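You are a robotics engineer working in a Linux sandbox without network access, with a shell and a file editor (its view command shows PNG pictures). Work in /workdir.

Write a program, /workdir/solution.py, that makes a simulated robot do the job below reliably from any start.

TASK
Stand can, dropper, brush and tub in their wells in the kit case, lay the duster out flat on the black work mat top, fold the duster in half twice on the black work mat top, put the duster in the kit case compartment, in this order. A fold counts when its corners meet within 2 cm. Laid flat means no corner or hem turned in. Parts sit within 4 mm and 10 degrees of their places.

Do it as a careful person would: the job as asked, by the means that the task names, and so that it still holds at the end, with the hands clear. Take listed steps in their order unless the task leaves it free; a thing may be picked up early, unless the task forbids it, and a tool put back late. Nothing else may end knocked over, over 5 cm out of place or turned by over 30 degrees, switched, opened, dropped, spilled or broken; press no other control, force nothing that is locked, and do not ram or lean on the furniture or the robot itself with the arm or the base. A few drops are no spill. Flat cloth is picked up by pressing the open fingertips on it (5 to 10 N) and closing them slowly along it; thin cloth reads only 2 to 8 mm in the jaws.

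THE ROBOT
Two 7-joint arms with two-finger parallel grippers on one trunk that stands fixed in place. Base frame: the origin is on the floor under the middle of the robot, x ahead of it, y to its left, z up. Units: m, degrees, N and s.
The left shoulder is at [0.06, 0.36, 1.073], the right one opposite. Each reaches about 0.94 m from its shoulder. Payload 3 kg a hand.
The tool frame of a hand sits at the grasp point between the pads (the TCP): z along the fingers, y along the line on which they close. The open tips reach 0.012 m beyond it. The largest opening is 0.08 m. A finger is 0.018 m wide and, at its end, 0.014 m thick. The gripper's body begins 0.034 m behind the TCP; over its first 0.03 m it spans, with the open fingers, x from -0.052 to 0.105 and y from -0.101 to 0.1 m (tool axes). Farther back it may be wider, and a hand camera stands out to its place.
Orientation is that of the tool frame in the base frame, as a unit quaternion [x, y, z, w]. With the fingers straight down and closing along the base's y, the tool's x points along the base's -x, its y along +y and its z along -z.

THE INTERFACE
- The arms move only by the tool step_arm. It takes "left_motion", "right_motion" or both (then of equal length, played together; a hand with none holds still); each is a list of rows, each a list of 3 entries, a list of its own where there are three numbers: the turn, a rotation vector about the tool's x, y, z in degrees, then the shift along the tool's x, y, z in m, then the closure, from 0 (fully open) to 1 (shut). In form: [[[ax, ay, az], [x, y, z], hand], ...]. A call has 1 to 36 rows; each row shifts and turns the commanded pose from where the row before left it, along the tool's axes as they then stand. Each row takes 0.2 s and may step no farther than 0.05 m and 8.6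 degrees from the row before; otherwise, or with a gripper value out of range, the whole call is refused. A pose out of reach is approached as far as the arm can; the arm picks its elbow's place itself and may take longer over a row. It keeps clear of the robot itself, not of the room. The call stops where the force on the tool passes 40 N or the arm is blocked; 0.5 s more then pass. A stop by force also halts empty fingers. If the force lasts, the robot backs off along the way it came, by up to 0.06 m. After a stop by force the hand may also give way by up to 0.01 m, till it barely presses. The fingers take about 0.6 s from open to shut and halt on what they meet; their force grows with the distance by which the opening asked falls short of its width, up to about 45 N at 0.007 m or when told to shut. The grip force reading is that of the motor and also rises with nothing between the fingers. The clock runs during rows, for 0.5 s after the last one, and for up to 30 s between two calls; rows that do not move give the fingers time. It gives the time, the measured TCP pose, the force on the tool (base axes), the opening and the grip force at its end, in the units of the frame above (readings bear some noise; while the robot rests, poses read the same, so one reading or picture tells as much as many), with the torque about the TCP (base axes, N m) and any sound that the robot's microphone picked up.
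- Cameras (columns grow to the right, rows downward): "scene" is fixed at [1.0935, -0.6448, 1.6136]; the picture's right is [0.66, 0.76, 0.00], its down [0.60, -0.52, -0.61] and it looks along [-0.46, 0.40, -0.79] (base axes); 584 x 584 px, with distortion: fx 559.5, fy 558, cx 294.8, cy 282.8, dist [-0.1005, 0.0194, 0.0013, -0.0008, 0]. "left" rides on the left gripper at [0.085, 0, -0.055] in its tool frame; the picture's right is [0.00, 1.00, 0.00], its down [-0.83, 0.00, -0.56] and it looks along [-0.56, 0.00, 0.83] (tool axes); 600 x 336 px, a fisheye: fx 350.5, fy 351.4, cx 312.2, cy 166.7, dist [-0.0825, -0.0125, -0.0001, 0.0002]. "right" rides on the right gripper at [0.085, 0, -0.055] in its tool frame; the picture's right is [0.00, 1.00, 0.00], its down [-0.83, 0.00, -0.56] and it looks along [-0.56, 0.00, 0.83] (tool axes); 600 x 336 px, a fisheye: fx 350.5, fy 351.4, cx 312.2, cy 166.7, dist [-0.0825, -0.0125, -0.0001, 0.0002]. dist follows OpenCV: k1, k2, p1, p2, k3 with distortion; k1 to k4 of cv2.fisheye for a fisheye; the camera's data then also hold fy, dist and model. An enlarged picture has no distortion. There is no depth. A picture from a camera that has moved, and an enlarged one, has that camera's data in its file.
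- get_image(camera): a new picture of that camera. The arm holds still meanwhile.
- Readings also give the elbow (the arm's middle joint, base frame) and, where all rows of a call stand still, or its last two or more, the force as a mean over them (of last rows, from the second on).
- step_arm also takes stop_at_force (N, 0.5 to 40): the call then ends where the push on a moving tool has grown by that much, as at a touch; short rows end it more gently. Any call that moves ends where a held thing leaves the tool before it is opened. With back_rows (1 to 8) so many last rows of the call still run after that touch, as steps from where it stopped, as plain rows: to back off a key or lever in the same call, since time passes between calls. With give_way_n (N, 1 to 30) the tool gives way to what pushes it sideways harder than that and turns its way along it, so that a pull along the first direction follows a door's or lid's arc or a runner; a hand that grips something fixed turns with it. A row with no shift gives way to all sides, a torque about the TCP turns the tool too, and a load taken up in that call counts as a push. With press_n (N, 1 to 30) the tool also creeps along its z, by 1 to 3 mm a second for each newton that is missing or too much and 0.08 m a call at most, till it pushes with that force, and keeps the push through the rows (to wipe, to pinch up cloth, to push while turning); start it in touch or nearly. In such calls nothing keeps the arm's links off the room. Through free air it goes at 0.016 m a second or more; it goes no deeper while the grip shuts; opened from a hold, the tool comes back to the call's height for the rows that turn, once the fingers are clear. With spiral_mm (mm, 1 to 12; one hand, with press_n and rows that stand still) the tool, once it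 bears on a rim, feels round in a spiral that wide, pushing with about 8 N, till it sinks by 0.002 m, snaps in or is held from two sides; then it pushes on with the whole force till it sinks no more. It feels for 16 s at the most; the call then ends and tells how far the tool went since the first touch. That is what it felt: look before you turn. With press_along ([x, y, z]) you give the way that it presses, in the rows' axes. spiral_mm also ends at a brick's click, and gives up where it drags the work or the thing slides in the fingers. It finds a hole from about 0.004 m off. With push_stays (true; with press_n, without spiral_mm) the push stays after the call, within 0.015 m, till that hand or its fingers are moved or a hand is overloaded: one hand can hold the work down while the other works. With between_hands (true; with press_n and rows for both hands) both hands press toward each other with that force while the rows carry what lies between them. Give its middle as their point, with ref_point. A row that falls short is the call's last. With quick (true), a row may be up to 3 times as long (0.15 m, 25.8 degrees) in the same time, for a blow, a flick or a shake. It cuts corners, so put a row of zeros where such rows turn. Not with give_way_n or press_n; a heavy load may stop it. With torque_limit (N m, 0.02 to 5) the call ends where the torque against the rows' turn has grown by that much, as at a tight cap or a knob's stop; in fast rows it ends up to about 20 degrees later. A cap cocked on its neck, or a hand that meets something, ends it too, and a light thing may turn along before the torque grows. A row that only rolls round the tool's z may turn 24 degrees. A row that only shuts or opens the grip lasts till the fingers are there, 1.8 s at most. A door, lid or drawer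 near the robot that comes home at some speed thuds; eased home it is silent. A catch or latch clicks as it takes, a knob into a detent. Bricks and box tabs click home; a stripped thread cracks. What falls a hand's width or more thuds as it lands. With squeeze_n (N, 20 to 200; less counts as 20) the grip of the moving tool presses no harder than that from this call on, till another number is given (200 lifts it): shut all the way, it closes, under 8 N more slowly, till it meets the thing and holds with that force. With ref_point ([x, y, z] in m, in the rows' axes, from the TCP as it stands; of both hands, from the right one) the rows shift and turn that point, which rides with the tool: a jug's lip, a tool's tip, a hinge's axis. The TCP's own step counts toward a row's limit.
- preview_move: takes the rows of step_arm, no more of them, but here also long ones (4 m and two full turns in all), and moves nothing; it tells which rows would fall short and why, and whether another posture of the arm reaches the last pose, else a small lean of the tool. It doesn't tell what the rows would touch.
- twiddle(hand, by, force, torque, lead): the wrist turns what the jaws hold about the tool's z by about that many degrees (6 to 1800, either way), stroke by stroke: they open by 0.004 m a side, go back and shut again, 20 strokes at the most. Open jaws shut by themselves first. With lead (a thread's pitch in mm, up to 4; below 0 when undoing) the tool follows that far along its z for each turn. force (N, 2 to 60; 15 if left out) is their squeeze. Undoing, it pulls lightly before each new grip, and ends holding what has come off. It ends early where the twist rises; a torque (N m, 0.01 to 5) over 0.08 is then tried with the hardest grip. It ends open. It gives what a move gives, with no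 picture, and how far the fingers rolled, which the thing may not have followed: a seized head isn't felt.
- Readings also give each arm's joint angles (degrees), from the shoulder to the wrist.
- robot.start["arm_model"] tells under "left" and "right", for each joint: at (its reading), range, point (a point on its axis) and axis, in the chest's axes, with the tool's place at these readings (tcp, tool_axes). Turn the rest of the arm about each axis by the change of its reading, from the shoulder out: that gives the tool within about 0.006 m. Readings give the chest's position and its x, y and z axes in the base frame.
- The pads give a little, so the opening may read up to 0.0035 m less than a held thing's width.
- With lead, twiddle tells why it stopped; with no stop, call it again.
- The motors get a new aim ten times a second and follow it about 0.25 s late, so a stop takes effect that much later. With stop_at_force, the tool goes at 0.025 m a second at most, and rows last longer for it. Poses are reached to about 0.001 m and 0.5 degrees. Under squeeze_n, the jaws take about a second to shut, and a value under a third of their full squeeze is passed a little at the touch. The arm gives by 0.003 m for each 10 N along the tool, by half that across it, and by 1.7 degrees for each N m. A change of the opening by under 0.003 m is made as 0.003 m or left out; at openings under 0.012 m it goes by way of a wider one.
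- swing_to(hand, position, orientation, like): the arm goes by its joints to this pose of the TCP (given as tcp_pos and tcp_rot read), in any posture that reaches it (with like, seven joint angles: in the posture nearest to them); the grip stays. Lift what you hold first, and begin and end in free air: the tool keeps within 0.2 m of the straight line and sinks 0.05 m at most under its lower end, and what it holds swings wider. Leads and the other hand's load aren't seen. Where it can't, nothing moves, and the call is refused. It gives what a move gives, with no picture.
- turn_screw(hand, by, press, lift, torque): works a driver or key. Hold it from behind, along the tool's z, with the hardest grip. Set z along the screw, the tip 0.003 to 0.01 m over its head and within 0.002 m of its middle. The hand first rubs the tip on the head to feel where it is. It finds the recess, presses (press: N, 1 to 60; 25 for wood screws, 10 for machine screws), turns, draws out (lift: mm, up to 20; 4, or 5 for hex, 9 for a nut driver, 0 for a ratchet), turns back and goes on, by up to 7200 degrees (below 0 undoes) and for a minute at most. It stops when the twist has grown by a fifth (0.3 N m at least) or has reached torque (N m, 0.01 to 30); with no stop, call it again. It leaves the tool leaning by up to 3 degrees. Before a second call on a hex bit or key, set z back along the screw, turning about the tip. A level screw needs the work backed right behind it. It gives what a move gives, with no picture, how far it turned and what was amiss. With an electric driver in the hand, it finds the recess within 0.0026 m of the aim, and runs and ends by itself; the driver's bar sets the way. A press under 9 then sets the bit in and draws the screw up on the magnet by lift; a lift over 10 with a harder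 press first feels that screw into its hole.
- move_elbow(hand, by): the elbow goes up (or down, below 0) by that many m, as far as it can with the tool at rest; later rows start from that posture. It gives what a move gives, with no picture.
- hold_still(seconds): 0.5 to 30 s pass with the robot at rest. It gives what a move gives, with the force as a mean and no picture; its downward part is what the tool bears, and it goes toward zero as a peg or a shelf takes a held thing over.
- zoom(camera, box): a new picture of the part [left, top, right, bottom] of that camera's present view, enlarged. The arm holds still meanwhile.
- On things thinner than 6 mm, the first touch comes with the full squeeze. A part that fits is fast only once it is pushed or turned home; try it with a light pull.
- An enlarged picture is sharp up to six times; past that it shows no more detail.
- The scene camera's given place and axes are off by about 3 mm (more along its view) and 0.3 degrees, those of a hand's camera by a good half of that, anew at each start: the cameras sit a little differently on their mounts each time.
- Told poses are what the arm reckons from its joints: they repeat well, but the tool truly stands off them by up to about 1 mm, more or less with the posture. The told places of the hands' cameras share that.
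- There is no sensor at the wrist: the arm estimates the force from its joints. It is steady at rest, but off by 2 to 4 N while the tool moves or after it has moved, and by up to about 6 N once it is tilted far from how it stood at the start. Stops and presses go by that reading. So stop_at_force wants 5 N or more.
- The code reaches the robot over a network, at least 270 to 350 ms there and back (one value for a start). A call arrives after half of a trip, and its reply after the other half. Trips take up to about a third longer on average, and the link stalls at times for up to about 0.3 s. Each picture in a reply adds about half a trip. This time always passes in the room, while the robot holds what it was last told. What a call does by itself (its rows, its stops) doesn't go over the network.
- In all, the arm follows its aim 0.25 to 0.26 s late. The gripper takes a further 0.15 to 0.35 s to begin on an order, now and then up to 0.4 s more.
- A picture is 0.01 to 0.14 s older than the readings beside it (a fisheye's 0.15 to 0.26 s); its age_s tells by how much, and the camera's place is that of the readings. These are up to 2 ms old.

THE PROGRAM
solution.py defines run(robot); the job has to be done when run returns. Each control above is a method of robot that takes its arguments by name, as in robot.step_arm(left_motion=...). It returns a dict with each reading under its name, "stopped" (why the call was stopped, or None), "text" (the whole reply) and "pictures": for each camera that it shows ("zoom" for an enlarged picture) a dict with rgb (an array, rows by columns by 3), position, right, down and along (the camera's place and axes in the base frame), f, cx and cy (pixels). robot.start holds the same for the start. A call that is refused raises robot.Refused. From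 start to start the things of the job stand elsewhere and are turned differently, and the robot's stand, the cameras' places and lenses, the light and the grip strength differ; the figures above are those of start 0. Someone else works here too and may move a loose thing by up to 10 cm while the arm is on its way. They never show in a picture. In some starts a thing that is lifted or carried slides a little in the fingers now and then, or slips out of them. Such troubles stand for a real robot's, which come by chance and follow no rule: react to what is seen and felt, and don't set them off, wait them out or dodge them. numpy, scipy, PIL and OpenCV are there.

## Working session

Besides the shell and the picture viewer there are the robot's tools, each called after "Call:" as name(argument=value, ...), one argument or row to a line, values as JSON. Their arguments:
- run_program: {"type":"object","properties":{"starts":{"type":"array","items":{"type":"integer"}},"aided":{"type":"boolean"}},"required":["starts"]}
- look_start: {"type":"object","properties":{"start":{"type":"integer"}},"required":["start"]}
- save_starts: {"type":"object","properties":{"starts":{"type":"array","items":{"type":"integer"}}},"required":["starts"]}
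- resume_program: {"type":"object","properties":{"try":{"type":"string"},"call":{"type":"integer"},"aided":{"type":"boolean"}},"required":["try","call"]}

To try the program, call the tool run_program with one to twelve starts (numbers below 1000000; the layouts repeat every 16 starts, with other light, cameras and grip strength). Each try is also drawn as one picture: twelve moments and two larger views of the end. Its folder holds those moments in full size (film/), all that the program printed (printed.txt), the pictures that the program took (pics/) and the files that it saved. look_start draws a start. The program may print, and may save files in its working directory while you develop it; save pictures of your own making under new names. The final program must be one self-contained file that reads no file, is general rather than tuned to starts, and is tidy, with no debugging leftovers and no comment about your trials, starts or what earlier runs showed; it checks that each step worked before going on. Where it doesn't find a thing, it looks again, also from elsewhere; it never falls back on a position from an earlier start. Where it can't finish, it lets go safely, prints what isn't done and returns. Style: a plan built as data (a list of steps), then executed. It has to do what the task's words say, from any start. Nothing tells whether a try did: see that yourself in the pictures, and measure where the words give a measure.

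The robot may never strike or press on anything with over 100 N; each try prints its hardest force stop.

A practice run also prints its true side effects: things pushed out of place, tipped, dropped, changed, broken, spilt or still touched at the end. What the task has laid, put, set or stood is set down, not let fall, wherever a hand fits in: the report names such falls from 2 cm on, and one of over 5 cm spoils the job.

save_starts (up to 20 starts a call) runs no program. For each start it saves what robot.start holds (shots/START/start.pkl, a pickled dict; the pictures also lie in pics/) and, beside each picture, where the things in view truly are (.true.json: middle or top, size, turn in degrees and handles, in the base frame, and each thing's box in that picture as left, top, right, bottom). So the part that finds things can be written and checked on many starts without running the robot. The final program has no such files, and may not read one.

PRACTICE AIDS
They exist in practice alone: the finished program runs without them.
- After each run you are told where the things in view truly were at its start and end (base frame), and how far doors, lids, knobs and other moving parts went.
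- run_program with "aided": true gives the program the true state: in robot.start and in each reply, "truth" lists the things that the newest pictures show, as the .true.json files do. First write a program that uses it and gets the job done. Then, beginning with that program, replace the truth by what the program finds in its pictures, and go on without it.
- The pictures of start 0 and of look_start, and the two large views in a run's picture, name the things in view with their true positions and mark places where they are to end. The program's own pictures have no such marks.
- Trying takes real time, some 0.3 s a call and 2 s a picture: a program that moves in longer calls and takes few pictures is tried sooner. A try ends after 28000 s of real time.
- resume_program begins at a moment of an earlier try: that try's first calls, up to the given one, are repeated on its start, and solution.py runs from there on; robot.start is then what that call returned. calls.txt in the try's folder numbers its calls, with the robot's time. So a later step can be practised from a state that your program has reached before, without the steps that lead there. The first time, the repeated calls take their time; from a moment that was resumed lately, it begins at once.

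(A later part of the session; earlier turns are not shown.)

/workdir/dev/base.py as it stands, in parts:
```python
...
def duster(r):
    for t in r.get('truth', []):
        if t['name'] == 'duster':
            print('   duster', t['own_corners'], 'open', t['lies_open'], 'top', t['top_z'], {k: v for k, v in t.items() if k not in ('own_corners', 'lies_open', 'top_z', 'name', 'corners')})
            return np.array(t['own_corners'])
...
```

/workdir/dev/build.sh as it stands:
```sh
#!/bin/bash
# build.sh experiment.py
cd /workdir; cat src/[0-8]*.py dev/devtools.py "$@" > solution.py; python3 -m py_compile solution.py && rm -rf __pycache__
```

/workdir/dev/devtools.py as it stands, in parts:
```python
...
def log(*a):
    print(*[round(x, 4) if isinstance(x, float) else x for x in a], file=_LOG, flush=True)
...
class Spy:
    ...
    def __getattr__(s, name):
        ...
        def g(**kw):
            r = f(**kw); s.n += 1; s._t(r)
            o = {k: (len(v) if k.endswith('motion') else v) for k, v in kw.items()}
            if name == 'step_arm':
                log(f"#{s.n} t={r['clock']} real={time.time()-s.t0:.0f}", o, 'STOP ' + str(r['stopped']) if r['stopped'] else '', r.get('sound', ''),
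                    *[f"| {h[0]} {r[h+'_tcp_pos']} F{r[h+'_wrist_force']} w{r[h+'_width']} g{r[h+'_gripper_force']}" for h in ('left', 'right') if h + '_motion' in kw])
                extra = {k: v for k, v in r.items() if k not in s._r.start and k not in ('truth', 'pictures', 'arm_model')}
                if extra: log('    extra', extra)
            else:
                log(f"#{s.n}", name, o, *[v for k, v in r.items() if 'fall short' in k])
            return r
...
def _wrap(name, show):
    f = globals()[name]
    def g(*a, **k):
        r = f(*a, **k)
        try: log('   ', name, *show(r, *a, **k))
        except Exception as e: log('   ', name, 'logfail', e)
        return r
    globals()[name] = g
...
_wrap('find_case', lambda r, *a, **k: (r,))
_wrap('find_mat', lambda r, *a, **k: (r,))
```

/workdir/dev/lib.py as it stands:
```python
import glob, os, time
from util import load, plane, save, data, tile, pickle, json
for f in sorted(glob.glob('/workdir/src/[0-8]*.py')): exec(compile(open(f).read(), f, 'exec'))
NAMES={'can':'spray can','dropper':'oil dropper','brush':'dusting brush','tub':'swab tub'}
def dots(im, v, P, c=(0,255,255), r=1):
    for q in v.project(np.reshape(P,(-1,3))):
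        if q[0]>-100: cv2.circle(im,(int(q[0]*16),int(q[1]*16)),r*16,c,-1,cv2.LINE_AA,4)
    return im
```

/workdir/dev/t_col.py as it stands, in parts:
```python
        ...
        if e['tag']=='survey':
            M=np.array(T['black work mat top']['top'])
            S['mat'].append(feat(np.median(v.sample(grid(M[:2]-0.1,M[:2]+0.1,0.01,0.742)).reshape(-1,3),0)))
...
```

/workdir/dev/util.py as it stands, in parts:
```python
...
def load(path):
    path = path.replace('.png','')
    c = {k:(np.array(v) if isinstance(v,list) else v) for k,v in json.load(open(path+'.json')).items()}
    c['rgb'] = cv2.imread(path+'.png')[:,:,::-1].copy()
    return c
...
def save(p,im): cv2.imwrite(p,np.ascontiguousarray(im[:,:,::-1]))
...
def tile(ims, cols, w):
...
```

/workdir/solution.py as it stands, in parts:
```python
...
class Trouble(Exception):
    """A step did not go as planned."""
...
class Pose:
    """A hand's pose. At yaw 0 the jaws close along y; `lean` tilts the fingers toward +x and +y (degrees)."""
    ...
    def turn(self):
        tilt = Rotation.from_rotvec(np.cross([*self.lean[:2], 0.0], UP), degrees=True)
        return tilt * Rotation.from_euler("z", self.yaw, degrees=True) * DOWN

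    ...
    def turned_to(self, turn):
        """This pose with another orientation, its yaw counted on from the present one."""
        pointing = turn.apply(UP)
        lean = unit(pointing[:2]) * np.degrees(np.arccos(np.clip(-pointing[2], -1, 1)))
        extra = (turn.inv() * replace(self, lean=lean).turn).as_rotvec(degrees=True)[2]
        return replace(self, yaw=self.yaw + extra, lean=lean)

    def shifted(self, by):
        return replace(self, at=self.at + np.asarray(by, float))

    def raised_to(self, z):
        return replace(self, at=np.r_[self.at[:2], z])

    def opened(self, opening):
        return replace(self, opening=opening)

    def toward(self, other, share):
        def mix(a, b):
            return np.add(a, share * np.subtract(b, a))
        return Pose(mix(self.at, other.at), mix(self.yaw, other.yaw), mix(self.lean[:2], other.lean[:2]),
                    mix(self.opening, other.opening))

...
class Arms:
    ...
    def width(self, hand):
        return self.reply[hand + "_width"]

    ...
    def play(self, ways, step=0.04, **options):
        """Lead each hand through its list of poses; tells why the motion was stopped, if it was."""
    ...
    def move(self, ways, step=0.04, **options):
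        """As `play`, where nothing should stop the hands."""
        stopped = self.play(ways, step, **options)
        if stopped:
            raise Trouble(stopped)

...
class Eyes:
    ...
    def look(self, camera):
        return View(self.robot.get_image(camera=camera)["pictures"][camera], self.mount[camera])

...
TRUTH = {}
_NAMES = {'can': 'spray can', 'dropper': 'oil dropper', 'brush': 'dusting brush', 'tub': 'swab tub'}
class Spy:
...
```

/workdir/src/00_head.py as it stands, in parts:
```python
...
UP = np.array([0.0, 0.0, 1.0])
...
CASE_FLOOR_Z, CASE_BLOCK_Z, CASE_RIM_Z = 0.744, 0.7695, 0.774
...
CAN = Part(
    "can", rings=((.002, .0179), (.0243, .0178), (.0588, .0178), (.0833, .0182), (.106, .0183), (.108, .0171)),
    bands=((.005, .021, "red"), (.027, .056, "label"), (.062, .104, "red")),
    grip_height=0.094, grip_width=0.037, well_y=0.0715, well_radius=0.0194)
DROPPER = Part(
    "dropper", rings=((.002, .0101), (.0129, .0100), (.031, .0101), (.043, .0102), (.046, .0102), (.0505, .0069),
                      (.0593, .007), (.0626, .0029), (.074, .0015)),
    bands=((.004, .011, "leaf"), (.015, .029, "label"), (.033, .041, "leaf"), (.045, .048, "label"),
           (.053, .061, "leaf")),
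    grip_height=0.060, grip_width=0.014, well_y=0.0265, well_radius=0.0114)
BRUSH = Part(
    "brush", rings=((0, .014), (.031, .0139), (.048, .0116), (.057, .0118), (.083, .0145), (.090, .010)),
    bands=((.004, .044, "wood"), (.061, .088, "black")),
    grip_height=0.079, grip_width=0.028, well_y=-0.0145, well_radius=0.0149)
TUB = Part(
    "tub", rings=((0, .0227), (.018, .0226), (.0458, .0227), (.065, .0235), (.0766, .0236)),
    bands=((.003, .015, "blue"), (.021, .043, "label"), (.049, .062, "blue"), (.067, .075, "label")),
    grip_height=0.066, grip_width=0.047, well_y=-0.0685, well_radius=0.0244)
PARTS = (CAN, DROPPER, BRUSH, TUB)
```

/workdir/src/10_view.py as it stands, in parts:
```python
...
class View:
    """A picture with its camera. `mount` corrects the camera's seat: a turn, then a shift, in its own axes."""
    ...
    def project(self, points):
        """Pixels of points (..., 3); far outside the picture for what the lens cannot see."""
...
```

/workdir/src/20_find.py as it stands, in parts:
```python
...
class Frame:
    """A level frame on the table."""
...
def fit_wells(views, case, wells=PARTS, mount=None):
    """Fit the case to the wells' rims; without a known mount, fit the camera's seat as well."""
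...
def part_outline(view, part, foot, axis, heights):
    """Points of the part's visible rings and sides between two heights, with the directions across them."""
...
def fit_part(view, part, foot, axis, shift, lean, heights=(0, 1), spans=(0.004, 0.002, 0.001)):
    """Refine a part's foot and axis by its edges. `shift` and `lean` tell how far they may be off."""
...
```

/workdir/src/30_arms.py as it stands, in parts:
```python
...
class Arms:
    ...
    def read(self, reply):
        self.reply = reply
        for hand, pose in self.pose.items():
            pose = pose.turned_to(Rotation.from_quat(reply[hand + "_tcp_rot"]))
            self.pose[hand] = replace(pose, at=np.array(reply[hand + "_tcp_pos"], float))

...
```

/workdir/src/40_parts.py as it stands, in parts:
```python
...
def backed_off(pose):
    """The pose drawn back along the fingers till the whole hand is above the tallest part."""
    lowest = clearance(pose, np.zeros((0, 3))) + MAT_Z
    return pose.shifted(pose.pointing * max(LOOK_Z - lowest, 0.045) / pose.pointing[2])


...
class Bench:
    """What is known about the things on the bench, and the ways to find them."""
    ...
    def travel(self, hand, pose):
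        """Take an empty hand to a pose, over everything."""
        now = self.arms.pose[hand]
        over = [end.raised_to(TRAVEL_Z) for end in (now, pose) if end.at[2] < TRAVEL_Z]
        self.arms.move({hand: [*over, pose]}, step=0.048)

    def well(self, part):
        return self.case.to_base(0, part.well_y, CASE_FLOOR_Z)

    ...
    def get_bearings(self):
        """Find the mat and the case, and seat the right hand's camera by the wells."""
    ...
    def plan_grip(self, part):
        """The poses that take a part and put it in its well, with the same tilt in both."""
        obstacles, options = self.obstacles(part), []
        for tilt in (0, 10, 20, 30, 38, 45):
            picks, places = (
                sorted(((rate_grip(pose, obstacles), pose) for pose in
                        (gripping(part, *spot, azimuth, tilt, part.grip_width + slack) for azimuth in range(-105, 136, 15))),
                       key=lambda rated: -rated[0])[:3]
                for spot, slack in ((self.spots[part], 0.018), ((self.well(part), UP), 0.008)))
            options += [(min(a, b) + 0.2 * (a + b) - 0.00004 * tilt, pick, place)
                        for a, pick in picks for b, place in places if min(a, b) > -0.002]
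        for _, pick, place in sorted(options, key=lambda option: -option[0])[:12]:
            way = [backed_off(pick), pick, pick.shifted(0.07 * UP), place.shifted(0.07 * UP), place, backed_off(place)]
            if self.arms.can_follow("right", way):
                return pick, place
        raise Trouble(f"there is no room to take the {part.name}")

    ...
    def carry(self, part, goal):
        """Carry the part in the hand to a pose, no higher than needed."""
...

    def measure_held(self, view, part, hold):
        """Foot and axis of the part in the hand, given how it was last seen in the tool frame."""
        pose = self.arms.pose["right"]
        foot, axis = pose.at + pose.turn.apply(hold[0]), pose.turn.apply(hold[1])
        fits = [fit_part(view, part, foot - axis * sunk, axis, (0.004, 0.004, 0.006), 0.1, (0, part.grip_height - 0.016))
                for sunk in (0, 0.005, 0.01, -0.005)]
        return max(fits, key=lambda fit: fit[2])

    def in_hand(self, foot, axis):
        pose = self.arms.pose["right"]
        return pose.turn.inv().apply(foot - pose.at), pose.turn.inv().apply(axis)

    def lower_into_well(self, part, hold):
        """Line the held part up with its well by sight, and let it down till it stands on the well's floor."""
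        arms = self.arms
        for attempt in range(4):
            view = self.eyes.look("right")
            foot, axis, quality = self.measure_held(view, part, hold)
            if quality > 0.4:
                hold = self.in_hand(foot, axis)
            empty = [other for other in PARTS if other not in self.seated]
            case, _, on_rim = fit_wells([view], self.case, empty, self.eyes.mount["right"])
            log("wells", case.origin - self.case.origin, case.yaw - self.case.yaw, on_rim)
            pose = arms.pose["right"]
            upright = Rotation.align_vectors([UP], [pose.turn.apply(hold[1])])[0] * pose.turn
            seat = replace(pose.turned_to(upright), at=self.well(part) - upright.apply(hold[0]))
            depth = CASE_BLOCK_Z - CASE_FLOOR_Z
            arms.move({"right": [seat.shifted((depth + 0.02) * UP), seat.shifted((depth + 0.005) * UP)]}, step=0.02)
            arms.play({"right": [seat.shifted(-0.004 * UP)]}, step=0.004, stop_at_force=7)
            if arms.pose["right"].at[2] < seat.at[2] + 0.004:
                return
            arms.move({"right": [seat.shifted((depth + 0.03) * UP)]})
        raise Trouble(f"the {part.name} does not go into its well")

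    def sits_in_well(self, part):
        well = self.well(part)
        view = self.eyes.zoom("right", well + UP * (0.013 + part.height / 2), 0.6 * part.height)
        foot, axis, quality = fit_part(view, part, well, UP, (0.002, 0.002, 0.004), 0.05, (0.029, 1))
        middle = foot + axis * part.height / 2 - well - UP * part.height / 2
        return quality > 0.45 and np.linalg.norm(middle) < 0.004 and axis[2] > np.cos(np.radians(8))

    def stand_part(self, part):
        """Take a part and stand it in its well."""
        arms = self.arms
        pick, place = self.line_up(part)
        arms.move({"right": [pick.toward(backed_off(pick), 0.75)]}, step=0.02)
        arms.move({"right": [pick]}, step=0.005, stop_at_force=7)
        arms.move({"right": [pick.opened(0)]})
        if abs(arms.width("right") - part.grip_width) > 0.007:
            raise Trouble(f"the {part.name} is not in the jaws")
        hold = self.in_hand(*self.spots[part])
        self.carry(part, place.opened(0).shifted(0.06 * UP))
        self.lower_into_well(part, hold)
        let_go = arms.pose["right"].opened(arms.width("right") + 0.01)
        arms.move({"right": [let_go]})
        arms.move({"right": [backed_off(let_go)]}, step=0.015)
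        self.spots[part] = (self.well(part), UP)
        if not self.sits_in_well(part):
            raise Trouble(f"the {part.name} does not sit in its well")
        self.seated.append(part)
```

```bash
cd /workdir; cut -c1-260 runs/009_start14/log.txt | head -90
```

```text
    find_case Frame(origin=array([ 0.797, -0.515]), yaw=0.0)
    find_mat Frame(origin=array([ 0.73 , -0.146]), yaw=0.0)
#1 t=3.4 real=4 {'left_motion': 6}   | l [0.4998, 0.2988, 1.0204] F[-0.1, -1.5, 0.5] w0.0799 g0.1
    extra {"left joints allow a turn about the tool's z of": [260.0, -110.0]}
#2 t=6.9 real=7 {'right_motion': 13}   | r [0.7312, -0.5616, 0.9499] F[-1.4, 1.5, -0.4] w0.0799 g0.1
    extra {"right joints allow a turn about the tool's z of": [260.0, -130.0]}
#3 zoom {'camera': 'right', 'box': [146, 0, 472, 325]}
    find_case Frame(origin=array([ 0.8  , -0.518]), yaw=0.0)
#4 t=11.5 real=15 {'right_motion': 13}   | r [0.7442, -0.5181, 0.9801] F[-0.4, 1.1, 0.8] w0.0799 g0.1
    extra {"right joints allow a turn about the tool's z of": [150.0, -200.0]}
#5 zoom {'camera': 'right', 'box': [183, 0, 440, 257]}
#6 t=13.7 real=18 {'right_motion': 3}   | r [0.7462, -0.5183, 0.8986] F[-0.5, 1.3, -0.1] w0.0799 g0.0
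    extra {"right joints allow a turn about the tool's z of": [170.0, -220.0]}
#7 zoom {'camera': 'right', 'box': [143, 0, 479, 336]}
#8 t=18.0 real=24 {'right_motion': 14}   | r [0.7407, -0.4809, 0.9339] F[-0.4, 0.6, 0.5] w0.0799 g0.1
    extra {"right joints allow a turn about the tool's z of": [80.0, -320.0]}
#9 zoom {'camera': 'right', 'box': [162, 0, 459, 296]}
    fit_wells [ 0.7988 -0.5173] -0.09 0.96
===== can
#10 t=21.0 real=28 {'right_motion': 7}   | r [0.7473, -0.1812, 1.0567] F[0.7, 0.2, -0.3] w0.0799 g0.1
    extra {"right joints allow a turn about the tool's z of": [30.0, -320.0]}
#11 zoom {'camera': 'right', 'box': [69, 0, 375, 306]}
    find_part can [ 0.8061 -0.337   0.74  ]
    find_part dropper [ 0.6316 -0.2587  0.74  ]
    find_part brush [ 0.6316 -0.3768  0.74  ]
    find_part tub [ 0.7378 -0.351   0.74  ]
#12 preview_move {'right_motion': 8}
#13 t=27.4 real=38 {'right_motion': 17}   | r [0.8062, -0.3369, 0.8781] F[0.3, -0.1, 0.6] w0.0551 g0.0
    extra {"right joints allow a turn about the tool's z of": [150.0, -200.0]}
#14 get_image {'camera': 'right'}
    find_part can [ 0.8074 -0.3328  0.74  ]
    find_part dropper None
    find_part brush None
    find_part tub None
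#15 zoom {'camera': 'right', 'box': [159, 0, 461, 302]}
    fit_part can [ 0.806  -0.336   0.7409] [0.2 0.1] 0.88 err [0.2 0.1 0.9] tilt 0
    fit_part can [ 0.8057 -0.3359  0.7414] [ 0.3 -0. ] 0.91 err [-0.   0.1  1.4] tilt 0
#16 t=29.8 real=43 {'right_motion': 1}   | r [0.806, -0.3358, 0.8685] F[-0.5, 0.8, 0.6] w0.0551 g0.0
    extra {"right joints allow a turn about the tool's z of": [150.0, -210.0]}
#17 t=32.3 real=46 {'right_motion': 7, 'stop_at_force': 7}   | r [0.8061, -0.3358, 0.8357] F[0.6, 0.3, 0.2] w0.0551 g0.1
    extra {"right joints allow a turn about the tool's z of": [150.0, -210.0]}
#18 t=33.8 real=48 {'right_motion': 1}   | r [0.8059, -0.3356, 0.8358] F[-0.4, 0.3, 2.8] w0.0365 g42.4
    extra {"right joints allow a turn about the tool's z of": [150.0, -210.0]}
#19 t=36.4 real=52 {'right_motion': 8}   | r [0.7992, -0.4463, 0.898] F[0.8, 1.7, -0.8] w0.0365 g42.1
    extra {"right joints allow a turn about the tool's z of": [160.0, -190.0]}
#20 get_image {'camera': 'right'}
    fit_part can [ 0.7969 -0.448   0.8045] [1.6 1.8] 0.9 err [-0.6 -0.4  2.5] tilt 1
    fit_part can [ 0.797  -0.448   0.8041] [1.7 1.8] 0.92 err [-0.4 -0.3  2.1] tilt 1
    fit_part can [ 0.8012 -0.4474  0.7947] [-1.7  1. ] 0.79 err [ 0.6 -0.4 -7.4] tilt 1
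    fit_part can [ 0.7967 -0.448   0.805 ] [1.5 1.7] 0.93 err [-0.9 -0.4  3. ] tilt 1
    fit_wells [ 0.7995 -0.5172] -0.27 0.88
wells [0.0007 0.    ] -0.176 0.8833
#21 t=38.4 real=57 {'right_motion': 2}   | r [0.7993, -0.4458, 0.8679] F[0.4, 1.7, -1.2] w0.0365 g41.8
    extra {"right joints allow a turn about the tool's z of": [160.0, -200.0]}
#22 t=39.8 real=59 {'right_motion': 9, 'stop_at_force': 7} STOP stopped in row 3 (right hand): the force on the tool changed by as much as was asked; the commanded pose now lies on the row's line, as far along as the tool got  | r [0.7993, -0.4463, 0.8653] F[-
    extra {"right joints allow a turn about the tool's z of": [160.0, -200.0], 'stopped in row 3 (right hand)': "the force on the tool changed by as much as was asked; the commanded pose now lies on the row's line, as far along as the tool got"}
#23 t=41.0 real=62 {'right_motion': 1}   | r [0.798, -0.447, 0.8925] F[0.0, 0.1, -1.5] w0.0365 g42.4
    extra {"right joints allow a turn about the tool's z of": [160.0, -190.0]}
#24 get_image {'camera': 'right'}
    fit_part can [ 0.799  -0.4462  0.7988] [-0.2 -0.2] 0.95 err [-1.2 -0.4  1.8] tilt 2
    fit_part can [ 0.7991 -0.4462  0.7984] [-0.1 -0.1] 0.94 err [-1.  -0.3  1.4] tilt 2
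    fit_part can [ 0.7997 -0.4458  0.7887] [-0.1 -0.3] 0.8 err [-0.4 -0.1 -8.3] tilt 2
    fit_part can [ 0.799  -0.4463  0.7991] [-0.3 -0.2] 0.93 err [-1.3 -0.4  2.1] tilt 2
    fit_wells [ 0.7992 -0.5176] -0.3 0.89
wells [ 0.0004 -0.0003] -0.2022 0.8917
#25 t=43.0 real=65 {'right_motion': 2}   | r [0.7983, -0.4466, 0.8686] F[0.0, 1.0, 0.0] w0.0365 g41.5
    extra {"right joints allow a turn about the tool's z of": [160.0, -200.0]}
#26 t=45.8 real=70 {'right_motion': 9, 'stop_at_force': 7} STOP stopped in row 9 (right hand): the force on the tool changed by as much as was asked; the commanded pose now lies on the row's line, as far along as the tool got  | r [0.7991, -0.446, 0.84] F[-0.4
    extra {"right joints allow a turn about the tool's z of": [160.0, -200.0], 'stopped in row 9 (right hand)': "the force on the tool changed by as much as was asked; the commanded pose now lies on the row's line, as far along as the tool got"}
#27 t=47.3 real=73 {'right_motion': 1}   | r [0.7991, -0.446, 0.84] F[-0.5, 0.8, 0.0] w0.0464 g0.0
    extra {'left_mean force': [0.26, -1.22, -0.87], 'right_mean force': [-0.5, 0.72, 0.05], "right joints allow a turn about the tool's z of": [160.0, -200.0]}
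#28 t=49.0 real=74 {'right_motion': 4}   | r [0.7975, -0.4463, 0.8853] F[-0.1, -0.3, -1.0] w0.0464 g0.0
    extra {"right joints allow a turn about the tool's z of": [160.0, -200.0]}
#29 zoom {'camera': 'right', 'box': [162, 13, 457, 308]}
    fit_part can [ 0.8016 -0.4449  0.7458] [-0.6  0. ] 0.87 err [ 0.1 -0.9  1.8] tilt 0
===== dropper
#30 preview_move {'right_motion': 7}
#31 t=53.3 real=80 {'right_motion': 9}   | r [0.6068, -0.2737, 0.8772] F[-1.0, 1.6, 0.6] w0.0326 g0.1
    extra {"right joints allow a turn about the tool's z of": [190.0, -230.0]}
#32 get_image {'camera': 'right'}
    find_part dropper [ 0.6341 -0.2572  0.74  ]
    find_part brush [ 0.6328 -0.3782  0.74  ]
    find_part tub [ 0.7391 -0.3531  0.74  ]
#33 zoom {'camera': 'right', 'box': [217, 23, 408, 213]}
    fit_part dropper [ 0.6329 -0.2578  0.7414] [0.4 0.5] 0.96 err [ 1.2  0.5 -0.6] tilt 0
    fit_part dropper [ 0.6321 -0.2582  0.7419] [0.8 0.7] 0.97 err [ 0.6  0.2 -0.1] tilt 0
#34 t=55.8 real=85 {'right_motion': 2}   | r [0.6162, -0.2673, 0.858] F[-0.2, 0.2, 0.3] w0.0326 g0.1
    extra {"right joints allow a turn about the tool's z of": [190.0, -230.0]}
#35 t=59.1 real=88 {'right_motion': 12, 'stop_at_force': 7}   | r [0.6323, -0.2578, 0.8023] F[-1.3, 0.4, 0.0] w0.0326 g0.0
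    extra {"right joints allow a turn about the tool's z of": [200.0, -240.0]}
```

```bash
cd /workdir; python3 - <<'E'
p='dev/devtools.py'; s=open(p).read()
s=s.replace("if k not in s._r.start and k not in ('truth', 'pictures', 'arm_model')}","if k not in s._r.start and k not in ('truth', 'pictures', 'arm_model') and 'joints allow' not in k and 'stopped in' not in k and 'mean force' not in k}")
s=s.replace("'STOP ' + str(r['stopped']) if","'STOP ' + str(r['stopped']).replace('the force on the tool changed by as much as was asked; the commanded pose now lies on the row\\'s line, as far along as the tool got', 'touch').replace('stopped in ', '') if")
s=s.replace("o = {k: (len(v) if k.endswith('motion') else v) for k, v in kw.items()}","o = ','.join(f\"{k[0]}{len(v)}\" if k.endswith('motion') else f'{k}={v}' for k, v in kw.items())")
s=s.replace("_wrap('find_mat', lambda r, *a, **k: (r,))","_wrap('find_mat', lambda r, *a, **k: (r,))\n_fw = fit_wells\ndef fit_wells(*a, **k):\n    r = _fw(*a, **k)\n    if len(a[0]) > 1: log('mount', list(map(float, r[1].round(6))))\n    return r")
open(p,'w').write(s)
E
grep -v extra runs/009_start14/log.txt | tail -n +68 | grep -E "fit_|wells|STOP|=====" | sed 's/the force on the tool changed.*got//' | cut -c1-200; ls runs/009_start14/pics | grep png | tr '\n' ' '
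```

```text
    fit_part dropper [ 0.7991 -0.4928  0.8063] [-1.5  1. ] 0.94 err [-0.9 -1.1  2.3] tilt 1
    fit_part dropper [ 0.8005 -0.4887  0.8   ] [-2.9 -3.2] 0.72 err [-0.4  0.3 -4.2] tilt 1
    fit_part dropper [ 0.7994 -0.4925  0.7941] [-1.2  0.6] 0.78 err [-0.3 -1.1 -9.9] tilt 1
    fit_part dropper [ 0.799  -0.493   0.8066] [-1.6  0.7] 0.93 err [-1.  -1.5  2.6] tilt 1
    fit_wells [ 0.8001 -0.517 ] -0.38 0.49
wells [0.0013 0.0002] -0.2861 0.4889
#40 t=70.2 real=104 {'right_motion': 9, 'stop_at_force': 7} STOP stopped in row 9 (right hand):   | r [0.8014, -0.4895, 0.8043] F[0.2, 1.0, 1.2] w0.0193 g42.3
    fit_part dropper [ 0.7991 -0.4899  0.7447] [-0.1  0.1] 0.93 err [-0.  -0.9  0.7] tilt 0
===== brush
    fit_part brush [ 0.6314 -0.3752  0.7405] [0.1 0.1] 0.87 err [ 0.5 -0.1  0.5] tilt 0
    fit_part brush [ 0.6311 -0.3753  0.7411] [0.2 0.1] 0.86 err [ 0.2 -0.2  1.1] tilt 0
    fit_part brush [ 0.7987 -0.5332  0.8043] [0.3 1.1] 0.86 err [-0.  -0.4  1.2] tilt 1
    fit_part brush [ 0.8006 -0.5315  0.7991] [-2.6 -2.2] 0.86 err [-0.5 -1.2 -3.9] tilt 1
    fit_part brush [ 0.7983 -0.5338  0.7963] [0.5 1.1] 0.83 err [-0.2 -0.9 -6.8] tilt 1
    fit_part brush [ 0.7985 -0.5334  0.8049] [0.2 0.9] 0.85 err [-0.4 -0.7  1.9] tilt 1
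    fit_wells [ 0.8005 -0.5171] -0.28 0.86
wells [0.0017 0.0002] -0.1823 0.8583
#54 t=94.7 real=138 {'right_motion': 9, 'stop_at_force': 7} STOP stopped in row 9 (right hand):   | r [0.7992, -0.5313, 0.8236] F[0.0, 1.5, 0.7] w0.0256 g41.8
    fit_part brush [ 0.7982 -0.5319  0.7453] [0.7 0.5] 0.76 err [-0.2 -0.4  1.3] tilt 0
===== tub
    fit_part tub [ 0.7365 -0.351   0.7408] [ 0.2 -0.2] 0.81 err [ 0.6 -0.1  0.1] tilt 0
    fit_part tub [ 0.7358 -0.3512  0.7425] [ 0.2 -0.1] 0.89 err [-0.  -0.3  1.8] tilt 0
    fit_part tub [ 0.7975 -0.586   0.8067] [0.2 0.7] 0.92 err [-1.4 -1.5  3. ] tilt 1
    fit_part tub [ 0.7976 -0.5857  0.8061] [0.3 0.8] 0.92 err [-1.2 -1.2  2.4] tilt 1
    fit_part tub [ 0.799  -0.5863  0.7863] [-1.3  2.4] 0.8 err [ -0.9  -0.6 -17.4] tilt 1
    fit_part tub [ 0.7974 -0.5861  0.8071] [0.  0.7] 0.93 err [-1.5 -1.6  3.4] tilt 1
    fit_wells [ 0.8001 -0.5167] 0.03 0.6
wells [0.0013 0.0005] 0.1211 0.6
#68 t=118.3 real=172 {'right_motion': 9, 'stop_at_force': 7} STOP stopped in row 9 (right hand):   | r [0.8002, -0.5862, 0.8124] F[1.1, 1.0, 0.5] w0.0459 g41.8
    fit_part tub [ 0.7985 -0.5854  0.7984] [ 0.5 -0.1] 0.93 err [-2.2 -1.4  2.7] tilt 0
    fit_part tub [ 0.7987 -0.5851  0.7977] [0.6 0.1] 0.93 err [-2.  -1.1  2. ] tilt 0
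    fit_part tub [ 0.8029 -0.5813  0.7871] [-4.1 -1.6] 0.7 err [-0.9  1.6 -8.7] tilt 0
    fit_part tub [ 0.7983 -0.5855  0.7989] [ 0.4 -0.3] 0.94 err [-2.4 -1.7  3.2] tilt 0
    fit_wells [ 0.8002 -0.5166] 0.03 0.62
wells [0.0013 0.0006] 0.1289 0.6167
#72 t=124.2 real=181 {'right_motion': 9, 'stop_at_force': 7} STOP stopped in row 9 (right hand):   | r [0.8001, -0.5859, 0.8123] F[0.0, 1.3, 0.8] w0.0459 g41.5
    fit_part tub [ 0.798  -0.585   0.7988] [-0.1  0.1] 0.93 err [-2.1 -0.9  3.1] tilt 0
    fit_part tub [ 0.7982 -0.5849  0.7983] [-0.2  0.3] 0.94 err [-1.9 -0.7  2.6] tilt 0
    fit_part tub [ 0.8003 -0.5834  0.7778] [-2.2  0.5] 0.73 err [ -1.2   1.  -17.9] tilt 0
    fit_part tub [ 0.7979 -0.5852  0.7993] [-0.3  0. ] 0.93 err [-2.3 -1.2  3.6] tilt 0
    fit_wells [ 0.8    -0.5165] 0.02 0.58
wells [0.0012 0.0008] 0.1146 0.5833
#76 t=130.4 real=193 {'right_motion': 9, 'stop_at_force': 7} STOP stopped in row 9 (right hand):   | r [0.7991, -0.5868, 0.8123] F[0.8, 0.8, 0.4] w0.0459 g42.1
    fit_part tub [ 0.7989 -0.5868  0.7469] [0.1 0.7] 0.91 err [-1.  -1.3  2.2] tilt 0
000_left.png 000_right.png 000_scene.png 004_zoom.png 006_zoom.png 009_zoom.png 011_zoom.png 014_zoom.png 018_right.png 019_zoom.png 025_right.png 030_right.png 036_zoom.png 040_right.png 041_zoom.png 048_right.png 054_zoom.png 058_right.png 059_zoom.png 066_right.png 072_zoom.png 076_right.png 077_zoom.png 083_right.png 088_right.png 093_right.png 099_zoom.png 
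```

```bash
cd /workdir/dev; cat > t_hand.py <<'E'
from lib import *
R='../runs/009_start14/pics/'
V=[View(load(R+f'{n:03d}_zoom')) for n in (4,6,9,11)]
case,mount,q=fit_wells(V,Frame(np.array([0.8,-0.518]),0))
print(case,np.degrees(mount[:3]),mount[3:]*1e3,q)
ims=[]
for n,p,foot in ((25,CAN,[0.7992,-0.4463,0.802]),(48,DROPPER,[0.7995,-0.491,0.804]),(66,BRUSH,[0.799,-0.532,0.803]),(83,TUB,[0.7991,-0.5852,0.804])):
    v=View(load(R+f'{n:03d}_right'),mount)
    f,a,q=fit_part(v,p,np.array(foot),UP,(0.004,0.004,0.006),0.1,(0,p.grip_height-0.016))
    print(f,a,q)
    im=cv2.resize(v.rgb.astype(np.uint8),None,fx=3,fy=3,interpolation=cv2.INTER_CUBIC)
    for (ff,aa),c in (((np.array(foot),UP),(0,255,0)),((f,a),(255,0,255))):
        P,_=part_outline(v,p,ff,aa,(0,1))
        for u in v.project(P): cv2.circle(im,(int(((u[0]+.5)*3-.5)*16),int(((u[1]+.5)*3-.5)*16)),16,c,-1,cv2.LINE_AA,4)
    ims.append(im[150:,650:1250])
save('/tmp/a.png',tile(ims,4,450))
E
python3 t_hand.py
```

```text
Frame(origin=array([ 0.79881916, -0.51725357]), yaw=np.float64(-0.09424084113312507)) [ 0.35257037 -0.01020305 -0.02669045] [-0.13691949  2.41023591  0.00858914] 0.9635416666666666
[ 0.79683521 -0.44792509  0.8045352 ] [0.02842321 0.02905821 0.99917353] 0.9285714285714286
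[ 0.79907283 -0.49275794  0.8063313 ] [-0.02633302  0.01511919  0.99953888] 0.9555555555555556
[ 0.7987398  -0.53326238  0.80424248] [0.00510941 0.01961566 0.99979454] 0.8636363636363636
[ 0.79752874 -0.58561166  0.80605602] [0.00709813 0.012306   0.99989908] 0.9285714285714286
```

View /tmp/a.png

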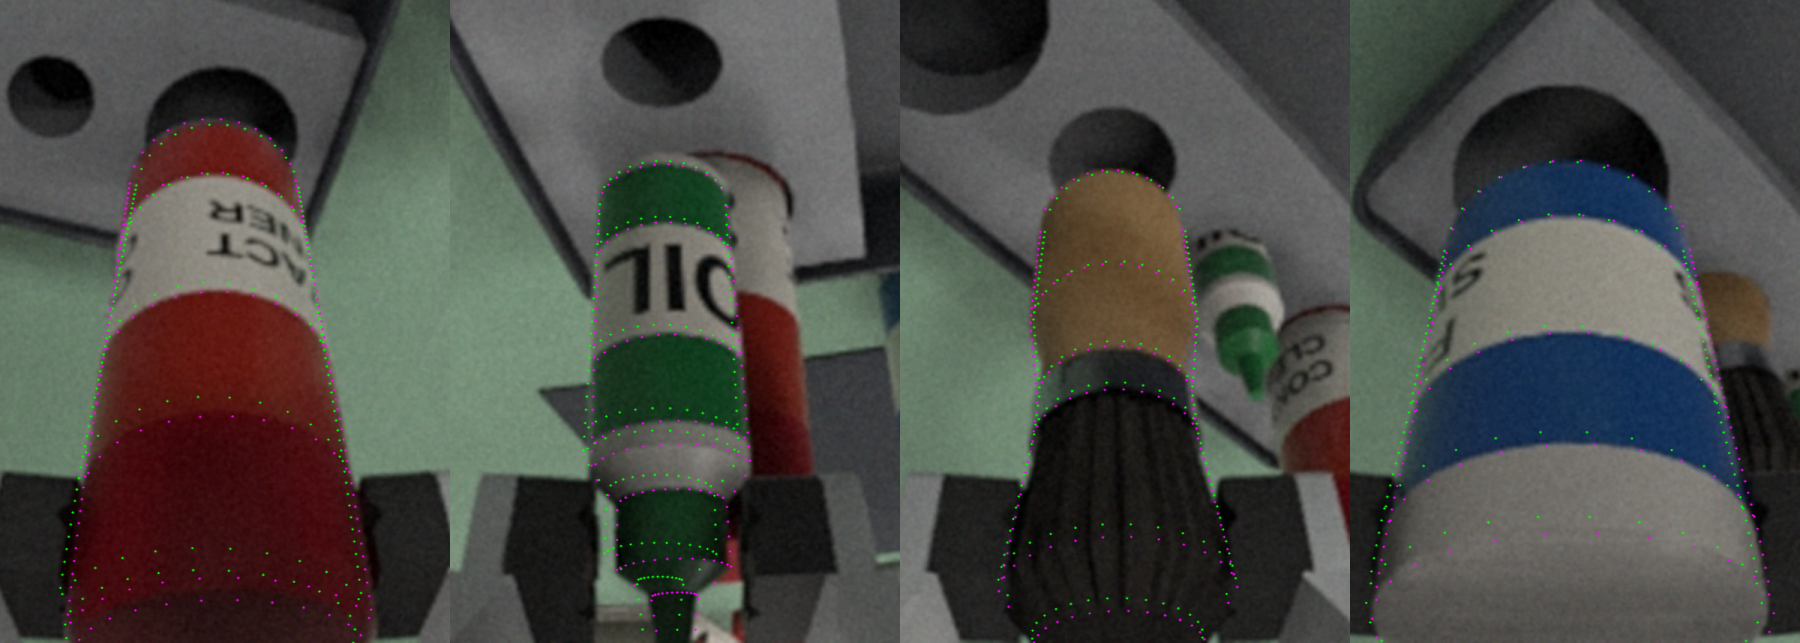

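```bash
cd /workdir; python3 - <<'E'
p='src/00_head.py'; s=open(p).read()
s=s.replace("grip_height=0.060, grip_width=0.014","grip_height=0.063, grip_width=0.015")
open(p,'w').write(s)
p='src/40_parts.py'; s=open(p).read()
a=s.index("    def measure_held"); b=s.index("    def sits_in_well")
s=s[:a]+'''    def measure_held(self, view, part, hold):
        """The foot and axis of the held part in the tool frame, starting from an earlier measure; None if unseen."""
        pose = self.arms.pose["right"]
        foot, axis = pose.at + pose.turn.apply(hold[0]), pose.turn.apply(hold[1])
        fits = [fit_part(view, part, foot - axis * sunk, axis, (0.004, 0.004, 0.006), 0.1, (0, part.grip_height - 0.016))
                for sunk in (0, 0.005, 0.01, -0.005)]
        foot, axis, quality = max(fits, key=lambda fit: fit[2])
        return pose.turn.inv().apply([foot - pose.at, axis]) if quality > 0.5 else None

    def take(self, part, pick):
        """Grip a part. Returns its foot and axis in the tool frame, and by how much the camera misjudges them."""
        arms = self.arms
        arms.move({"right": [pick.toward(backed_off(pick), 0.75)]}, step=0.02)
        arms.move({"right": [pick]}, step=0.005, stop_at_force=7)
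        arms.move({"right": [pick.opened(0)]})
        if abs(arms.width("right") - part.grip_width) > 0.007:
            raise Trouble(f"the {part.name} is not in the jaws")
        pose, (foot, axis) = arms.pose["right"], self.spots[part]
        hold = pose.turn.inv().apply([foot - pose.at, axis]) * [1, 0, 1]      # the jaws centre it
        seen = self.measure_held(self.eyes.look("right"), part, hold)
        return hold, np.zeros((2, 3)) if seen is None else seen - hold

    def lower_into_well(self, part, hold, misjudged):
        """Line the held part up with its well by sight, and let it down till it stands on the well's floor."""
        arms, depth = self.arms, CASE_BLOCK_Z - CASE_FLOOR_Z
        for attempt in range(4):
            view = self.eyes.look("right")
            seen = self.measure_held(view, part, hold + misjudged)
            log("hold", hold.round(4).tolist(), "mis", misjudged.round(4).tolist(), "slid", None if seen is None else (seen - misjudged - hold).round(4).tolist())
            hold = hold if seen is None else seen - misjudged
            empty = [other for other in PARTS if other not in self.seated]
            case, _, on_rim = fit_wells([view], self.case, empty, self.eyes.mount["right"])
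            if on_rim > 0.3:
                self.case = case
            pose = arms.pose["right"]
            upright = Rotation.align_vectors([UP], [pose.turn.apply(hold[1])])[0] * pose.turn
            seat = replace(pose.turned_to(upright), at=self.well(part) - upright.apply(hold[0]))
            arms.move({"right": [seat.shifted((depth + 0.02) * UP), seat.shifted((depth + 0.006) * UP)]}, step=0.02)
            arms.play({"right": [seat.shifted(-0.006 * UP)]}, step=0.004, stop_at_force=7)
            if arms.pose["right"].at[2] < seat.at[2] + 0.008:
                return
            arms.move({"right": [seat.shifted((depth + 0.035) * UP)]})
        raise Trouble(f"the {part.name} does not go into its well")

'''+s[b:]
a=s.index("        arms.move({\"right\": [pick.toward(backed_off(pick), 0.75)]}, step=0.02)",s.index("def stand_part")); b=s.index("        let_go =")
s=s[:a]+'''        hold, misjudged = self.take(part, pick)
        self.carry(part, place.opened(0).shifted(0.06 * UP))
        self.lower_into_well(part, hold, misjudged)
'''+s[b:]
s=s.replace("range(-105, 136, 15)","range(-100, 131, 10)")
open(p,'w').write(s)
E
cat > dev/xlib.py <<'E'
LAYOUT = {677:0,773:1,912:2,933:3,896:4,881:5,936:6,898:7,843:8,809:9,740:10,803:11,794:12,882:13,806:14,836:15}
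def layout():
    x = round(TRUTH['spray can']['centre'][0]*1000)
    return LAYOUT[min(LAYOUT, key=lambda k: abs(k-x))]
def dus(tag=''):
    t = TRUTH['duster']; log('   DUSTER', tag, t['own_corners'], 'open', t['lies_open'], 'top', t['top_z'], {k: v for k, v in t.items() if k not in ('own_corners', 'lies_open', 'top_z', 'name', 'corners', 'centre')} or '')
    return np.array(t['own_corners'])
def snap(b, tag, cams=('left', 'right'), P=None, r=0.2):
    for c in cams:
        if c == 'scene': b.eyes.zoom('scene', np.r_[b.mat.origin, 0.76] if P is None else P, r)
        else: b.eyes.look(c)
    return dus(tag)
def P3(*v): return np.array(v, float)
def still(arms, poses, rows, **kw):
    """poses: {hand: [Pose...]} played one row each"""
    return arms.play(poses, step=0.05, **kw)
def pinch(arms, hands, force=7, n=8, shift=None):
    ways = {}
    for h in hands:
        p = arms.pose[h]; q = p.opened(0.0).shifted(np.zeros(3) if shift is None else shift[h])
        ways[h] = [p]*3 + [p.toward(q, (k+1)/n) for k in range(n)] + [q]*2
    arms.move(ways, press_n=force)
def dish_to_mat(b, near=0.075):
    arms = b.arms; C = np.array(TRUTH['duster']['own_corners']); M = TRUTH['black work mat top']['top']
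    L = Pose(np.r_[C[0][:2] + [0.008, -0.018], 0.764], -90, (0, 12), 0.026)
    R = Pose(np.r_[C[1][:2] + [0.033, 0.016], 0.762], 90, (0, 12), 0.03)
    arms.move({'left': [L.raised_to(0.95)], 'right': [R.raised_to(0.95).shifted([0,-0.03,0])]}, step=0.048)
    b.eyes.look('left'); C = dus('dish')
    L = replace(L, at=np.r_[C[0][:2] + [0.008, -0.018], 0.764]); R = replace(R, at=np.r_[C[1][:2] + [0.033, 0.016], 0.762])
    arms.move({'left': [L.raised_to(0.88), L.raised_to(0.784)], 'right': [R.raised_to(0.88).shifted([0,-0.02,0]), R.raised_to(0.782)]})
    arms.play({'left': [L], 'right': [R]}, step=0.01, stop_at_force=6)
    pinch(arms, ['left', 'right'])
    x0, yl = M[0]-0.168, M[1]+0.116; yr = yl-0.232
    def pair(x, z, pitch, w=0.0, dy=0): return Pose(P3(x0+x, yl+dy, z), -90, (pitch, 0), w), Pose(P3(x0+x, yr+dy, z), 90, (pitch, 0), w)
    def go(pairs, **kw): return arms.move({'left': [p[0] for p in pairs], 'right': [p[1] for p in pairs]}, **kw)
    l, r = arms.pose['left'], arms.pose['right']
    go([(l.shifted([0.01,0,0.06]), r.shifted([0.01,0,0.06]))], step=0.02)
    go([(Pose(P3(0.62, l.at[1]-0.03, 1.0), -90), Pose(P3(0.62, l.at[1]-0.23, 1.0), 90)), pair(0.29, 1.03, 35)], step=0.035)
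    go([pair(0.29,0.985,35), pair(0.21,0.90,20), pair(0.135,0.84,0), pair(near-0.005,0.79,-15)], step=0.025)
    go([pair(near-0.01,0.775,-15), pair(near,0.762,0)], step=0.01)
    return go, pair
E
cat > dev/x_c1.py <<'E'
def cloth(b, V):
    arms = b.arms
    go, pair = dish_to_mat(b)
    l, r = arms.pose['left'], arms.pose['right']
    if V['rel'] == 0:
        go([(l.opened(0.03).shifted([-0.01,0,0]), r.opened(0.03).shifted([-0.01,0,0]))], step=0.003)
    else:
        ways = {h: [p]*2 + [p.opened(w).shifted([-w/2,0,0]) for w in np.linspace(0.012,0.036,6)] for h, p in (('left', l), ('right', r))}
        arms.move(ways, press_n=4)
    l, r = arms.pose['left'], arms.pose['right']
    go([(l.raised_to(0.83), r.raised_to(0.83))], step=0.03)
    C = snap(b, 'released')
    # press and drag
    ins = 0.004
    L = Pose(np.r_[C[0][:2] + [ins, -0.014], 0.765], -90, (0,0), 0.0); R = Pose(np.r_[C[1][:2] + [ins, 0.014], 0.765], 90, (0,0), 0.0)
    go([(L.raised_to(0.80), R.raised_to(0.80)), (L, R)])
    d = C[:2,0] - (TRUTH['black work mat top']['top'][0]-0.168+0.015)
    arms.move({'left': [L]*5, 'right': [R]*5}, press_n=V['F'])
    l, r = arms.pose['left'], arms.pose['right']
    sp = (0.268 - (C[0][1]-C[1][1]))/2
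    go([(l.shifted([-d[0], sp, 0]), r.shifted([-d[1], -sp, 0]))], step=0.005, press_n=V['F'])
    l, r = arms.pose['left'], arms.pose['right']
    go([(l.raised_to(0.86), r.raised_to(0.86))], step=0.03)
    C = snap(b, 'dragged', ('left', 'right', 'scene'))
    # pinch for the fold
    gap, lap = V['gap'], V['lap']
    a = np.radians(V['dir']); G = {}
    for h, c, s in (('left', C[0], -1), ('right', C[1], 1)):
        inward = P3(np.cos(a), s*np.sin(a), 0)
        side = {0: P3(0, s*0.010, 0), 90: P3(0.010, 0, 0), 45: P3(0,0,0)}[V['dir']]
        G[h] = Pose(np.r_[c[:2], 0.764] + side + inward*(lap+gap/2), {0: s*90, 45: -s*45, 90: 0}[V['dir']], (0,0), gap)
    go([(G['left'].raised_to(0.80), G['right'].raised_to(0.80)), (G['left'], G['right'])])
    arms.move({h: [G[h]]*3 for h in G}, press_n=7)
    pinch(arms, ['left', 'right'])
    l, r = arms.pose['left'], arms.pose['right']
    go([(l.shifted([0,0,0.04]), r.shifted([0,0,0.04]))], step=0.02)
    snap(b, 'pinched')
    go([(l.shifted([0.01,0,0.125]), r.shifted([0.01,0,0.125]))], step=0.02)
    C = snap(b, 'lifted', ('scene',))
    l, r = arms.pose['left'], arms.pose['right']
    tl, tr = np.r_[C[3][:2] + [-0.004, -0.008], 0.765], np.r_[C[2][:2] + [-0.004, 0.008], 0.765]
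    def arc(p, t, k): return replace(p, at=np.r_[p.at[:2] + (t[:2]-p.at[:2])*np.sin(k), t[2] + (p.at[2]-t[2])*np.cos(k)])
    go([(arc(l, tl, k), arc(r, tr, k)) for k in np.radians([20, 40, 60, 75, 90])], step=0.015)
    snap(b, 'laid')
    l, r = arms.pose['left'], arms.pose['right']
    go([(l.opened(0.03), r.opened(0.03))])
    snap(b, 'opened')
    go([(l.opened(0.03).shifted([0.005,0,0.02]), r.opened(0.03).shifted([0.005,0,0.02])), (l.opened(0.03).shifted([-0.05,0,0.15]), r.opened(0.03).shifted([-0.05,0,0.15]))], step=0.02)
    C = snap(b, 'fold1', ('left', 'right', 'scene'))
    print(V, 'fold1', (C[0]-C[3]).round(3), (C[1]-C[2]).round(3))
VAR = {2: dict(rel=0,F=4,dir=0,gap=0.02,lap=-0.002), 3: dict(rel=1,F=4,dir=0,gap=0.02,lap=0.005),
       5: dict(rel=0,F=7,dir=90,gap=0.02,lap=-0.002), 7: dict(rel=1,F=7,dir=90,gap=0.02,lap=0.005),
       8: dict(rel=0,F=4,dir=45,gap=0.028,lap=0.0), 11: dict(rel=1,F=4,dir=45,gap=0.022,lap=0.009)}
def run(robot):
    b = Bench(Spy(robot))
    V = VAR[layout()]
    try:
        b.get_bearings()
        for p in PARTS:
            log('=====', p.name)
            b.stand_part(p)
    except Exception as e:
        log(traceback.format_exc()); print('FAIL', repr(e))
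    try:
        log('===== cloth')
        b.travel('right', b.arms.pose['right'].raised_to(0.95))
        cloth(b, V)
    except Exception as e:
        log(traceback.format_exc()); print('FAIL', repr(e))
E
cat > dev/mock.py <<'E'
"""crude mock: no physics; catches coding slips. usage: mock.py START [func]"""
import sys, pickle, json, numpy as np, os
from scipy.spatial.transform import Rotation as Rot
os.chdir('/tmp')
s = sys.argv[1]
class Robot:
    class Refused(Exception): pass
    def __init__(r):
        r.start = pickle.load(open(f'/workdir/shots/{s}/start.pkl','rb'))
        r.start['truth'] = json.load(open(f'/workdir/shots/{s}/pics/000_scene.true.json'))['things']
        r.now = {k: v for k, v in r.start.items() if k != 'pictures'}
    def step_arm(r, **kw):
        for h in ('left', 'right'):
            rows = kw.get(h + '_motion')
            if rows is None: continue
            assert 1 <= len(rows) <= 36
            p, R = np.array(r.now[h+'_tcp_pos']), Rot.from_quat(r.now[h+'_tcp_rot'])
            for a, d, c in rows:
                assert np.linalg.norm(a) <= 8.6 and np.linalg.norm(d) <= 0.05 and 0 <= c <= 1, (a, d, c)
                p = p + R.apply(d); R = R * Rot.from_rotvec(a, degrees=True)
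            r.now.update({h+'_tcp_pos': p.round(4).tolist(), h+'_tcp_rot': R.as_quat().tolist(), h+'_width': max(0.003, 0.08*(1-c))})
        return dict(r.now)
    def hold_still(r, **kw): return dict(r.now)
    def preview_move(r, **kw): return {}
    def get_image(r, camera): return {'pictures': {camera: r.start['pictures'][camera]}}
    def zoom(r, camera, box): return {'pictures': {'zoom': r.start['pictures'][camera]}}
exec(compile(open('/workdir/solution.py').read(), 'solution.py', 'exec'))
run(Robot())
E
dev/build.sh dev/xlib.py dev/x_c1.py; python3 dev/mock.py 2; tail -3 /tmp/log.txt | cut -c1-200
```

```text
FAIL Trouble('the can is not to be seen')
{'rel': 0, 'F': 4, 'dir': 0, 'gap': 0.02, 'lap': -0.002} fold1 [-0.192  0.007  0.001] [-0.21   0.006  0.   ]
#56 get_image camera=right
#57 zoom camera=scene,box=[212, 171, 411, 370]
   DUSTER fold1 [[0.601, 0.22, 0.746], [0.575, 0.038, 0.745], [0.785, 0.032, 0.745], [0.793, 0.213, 0.745]] open 0.53 top 0.79 {'box': [240, 179, 328, 222]}
```

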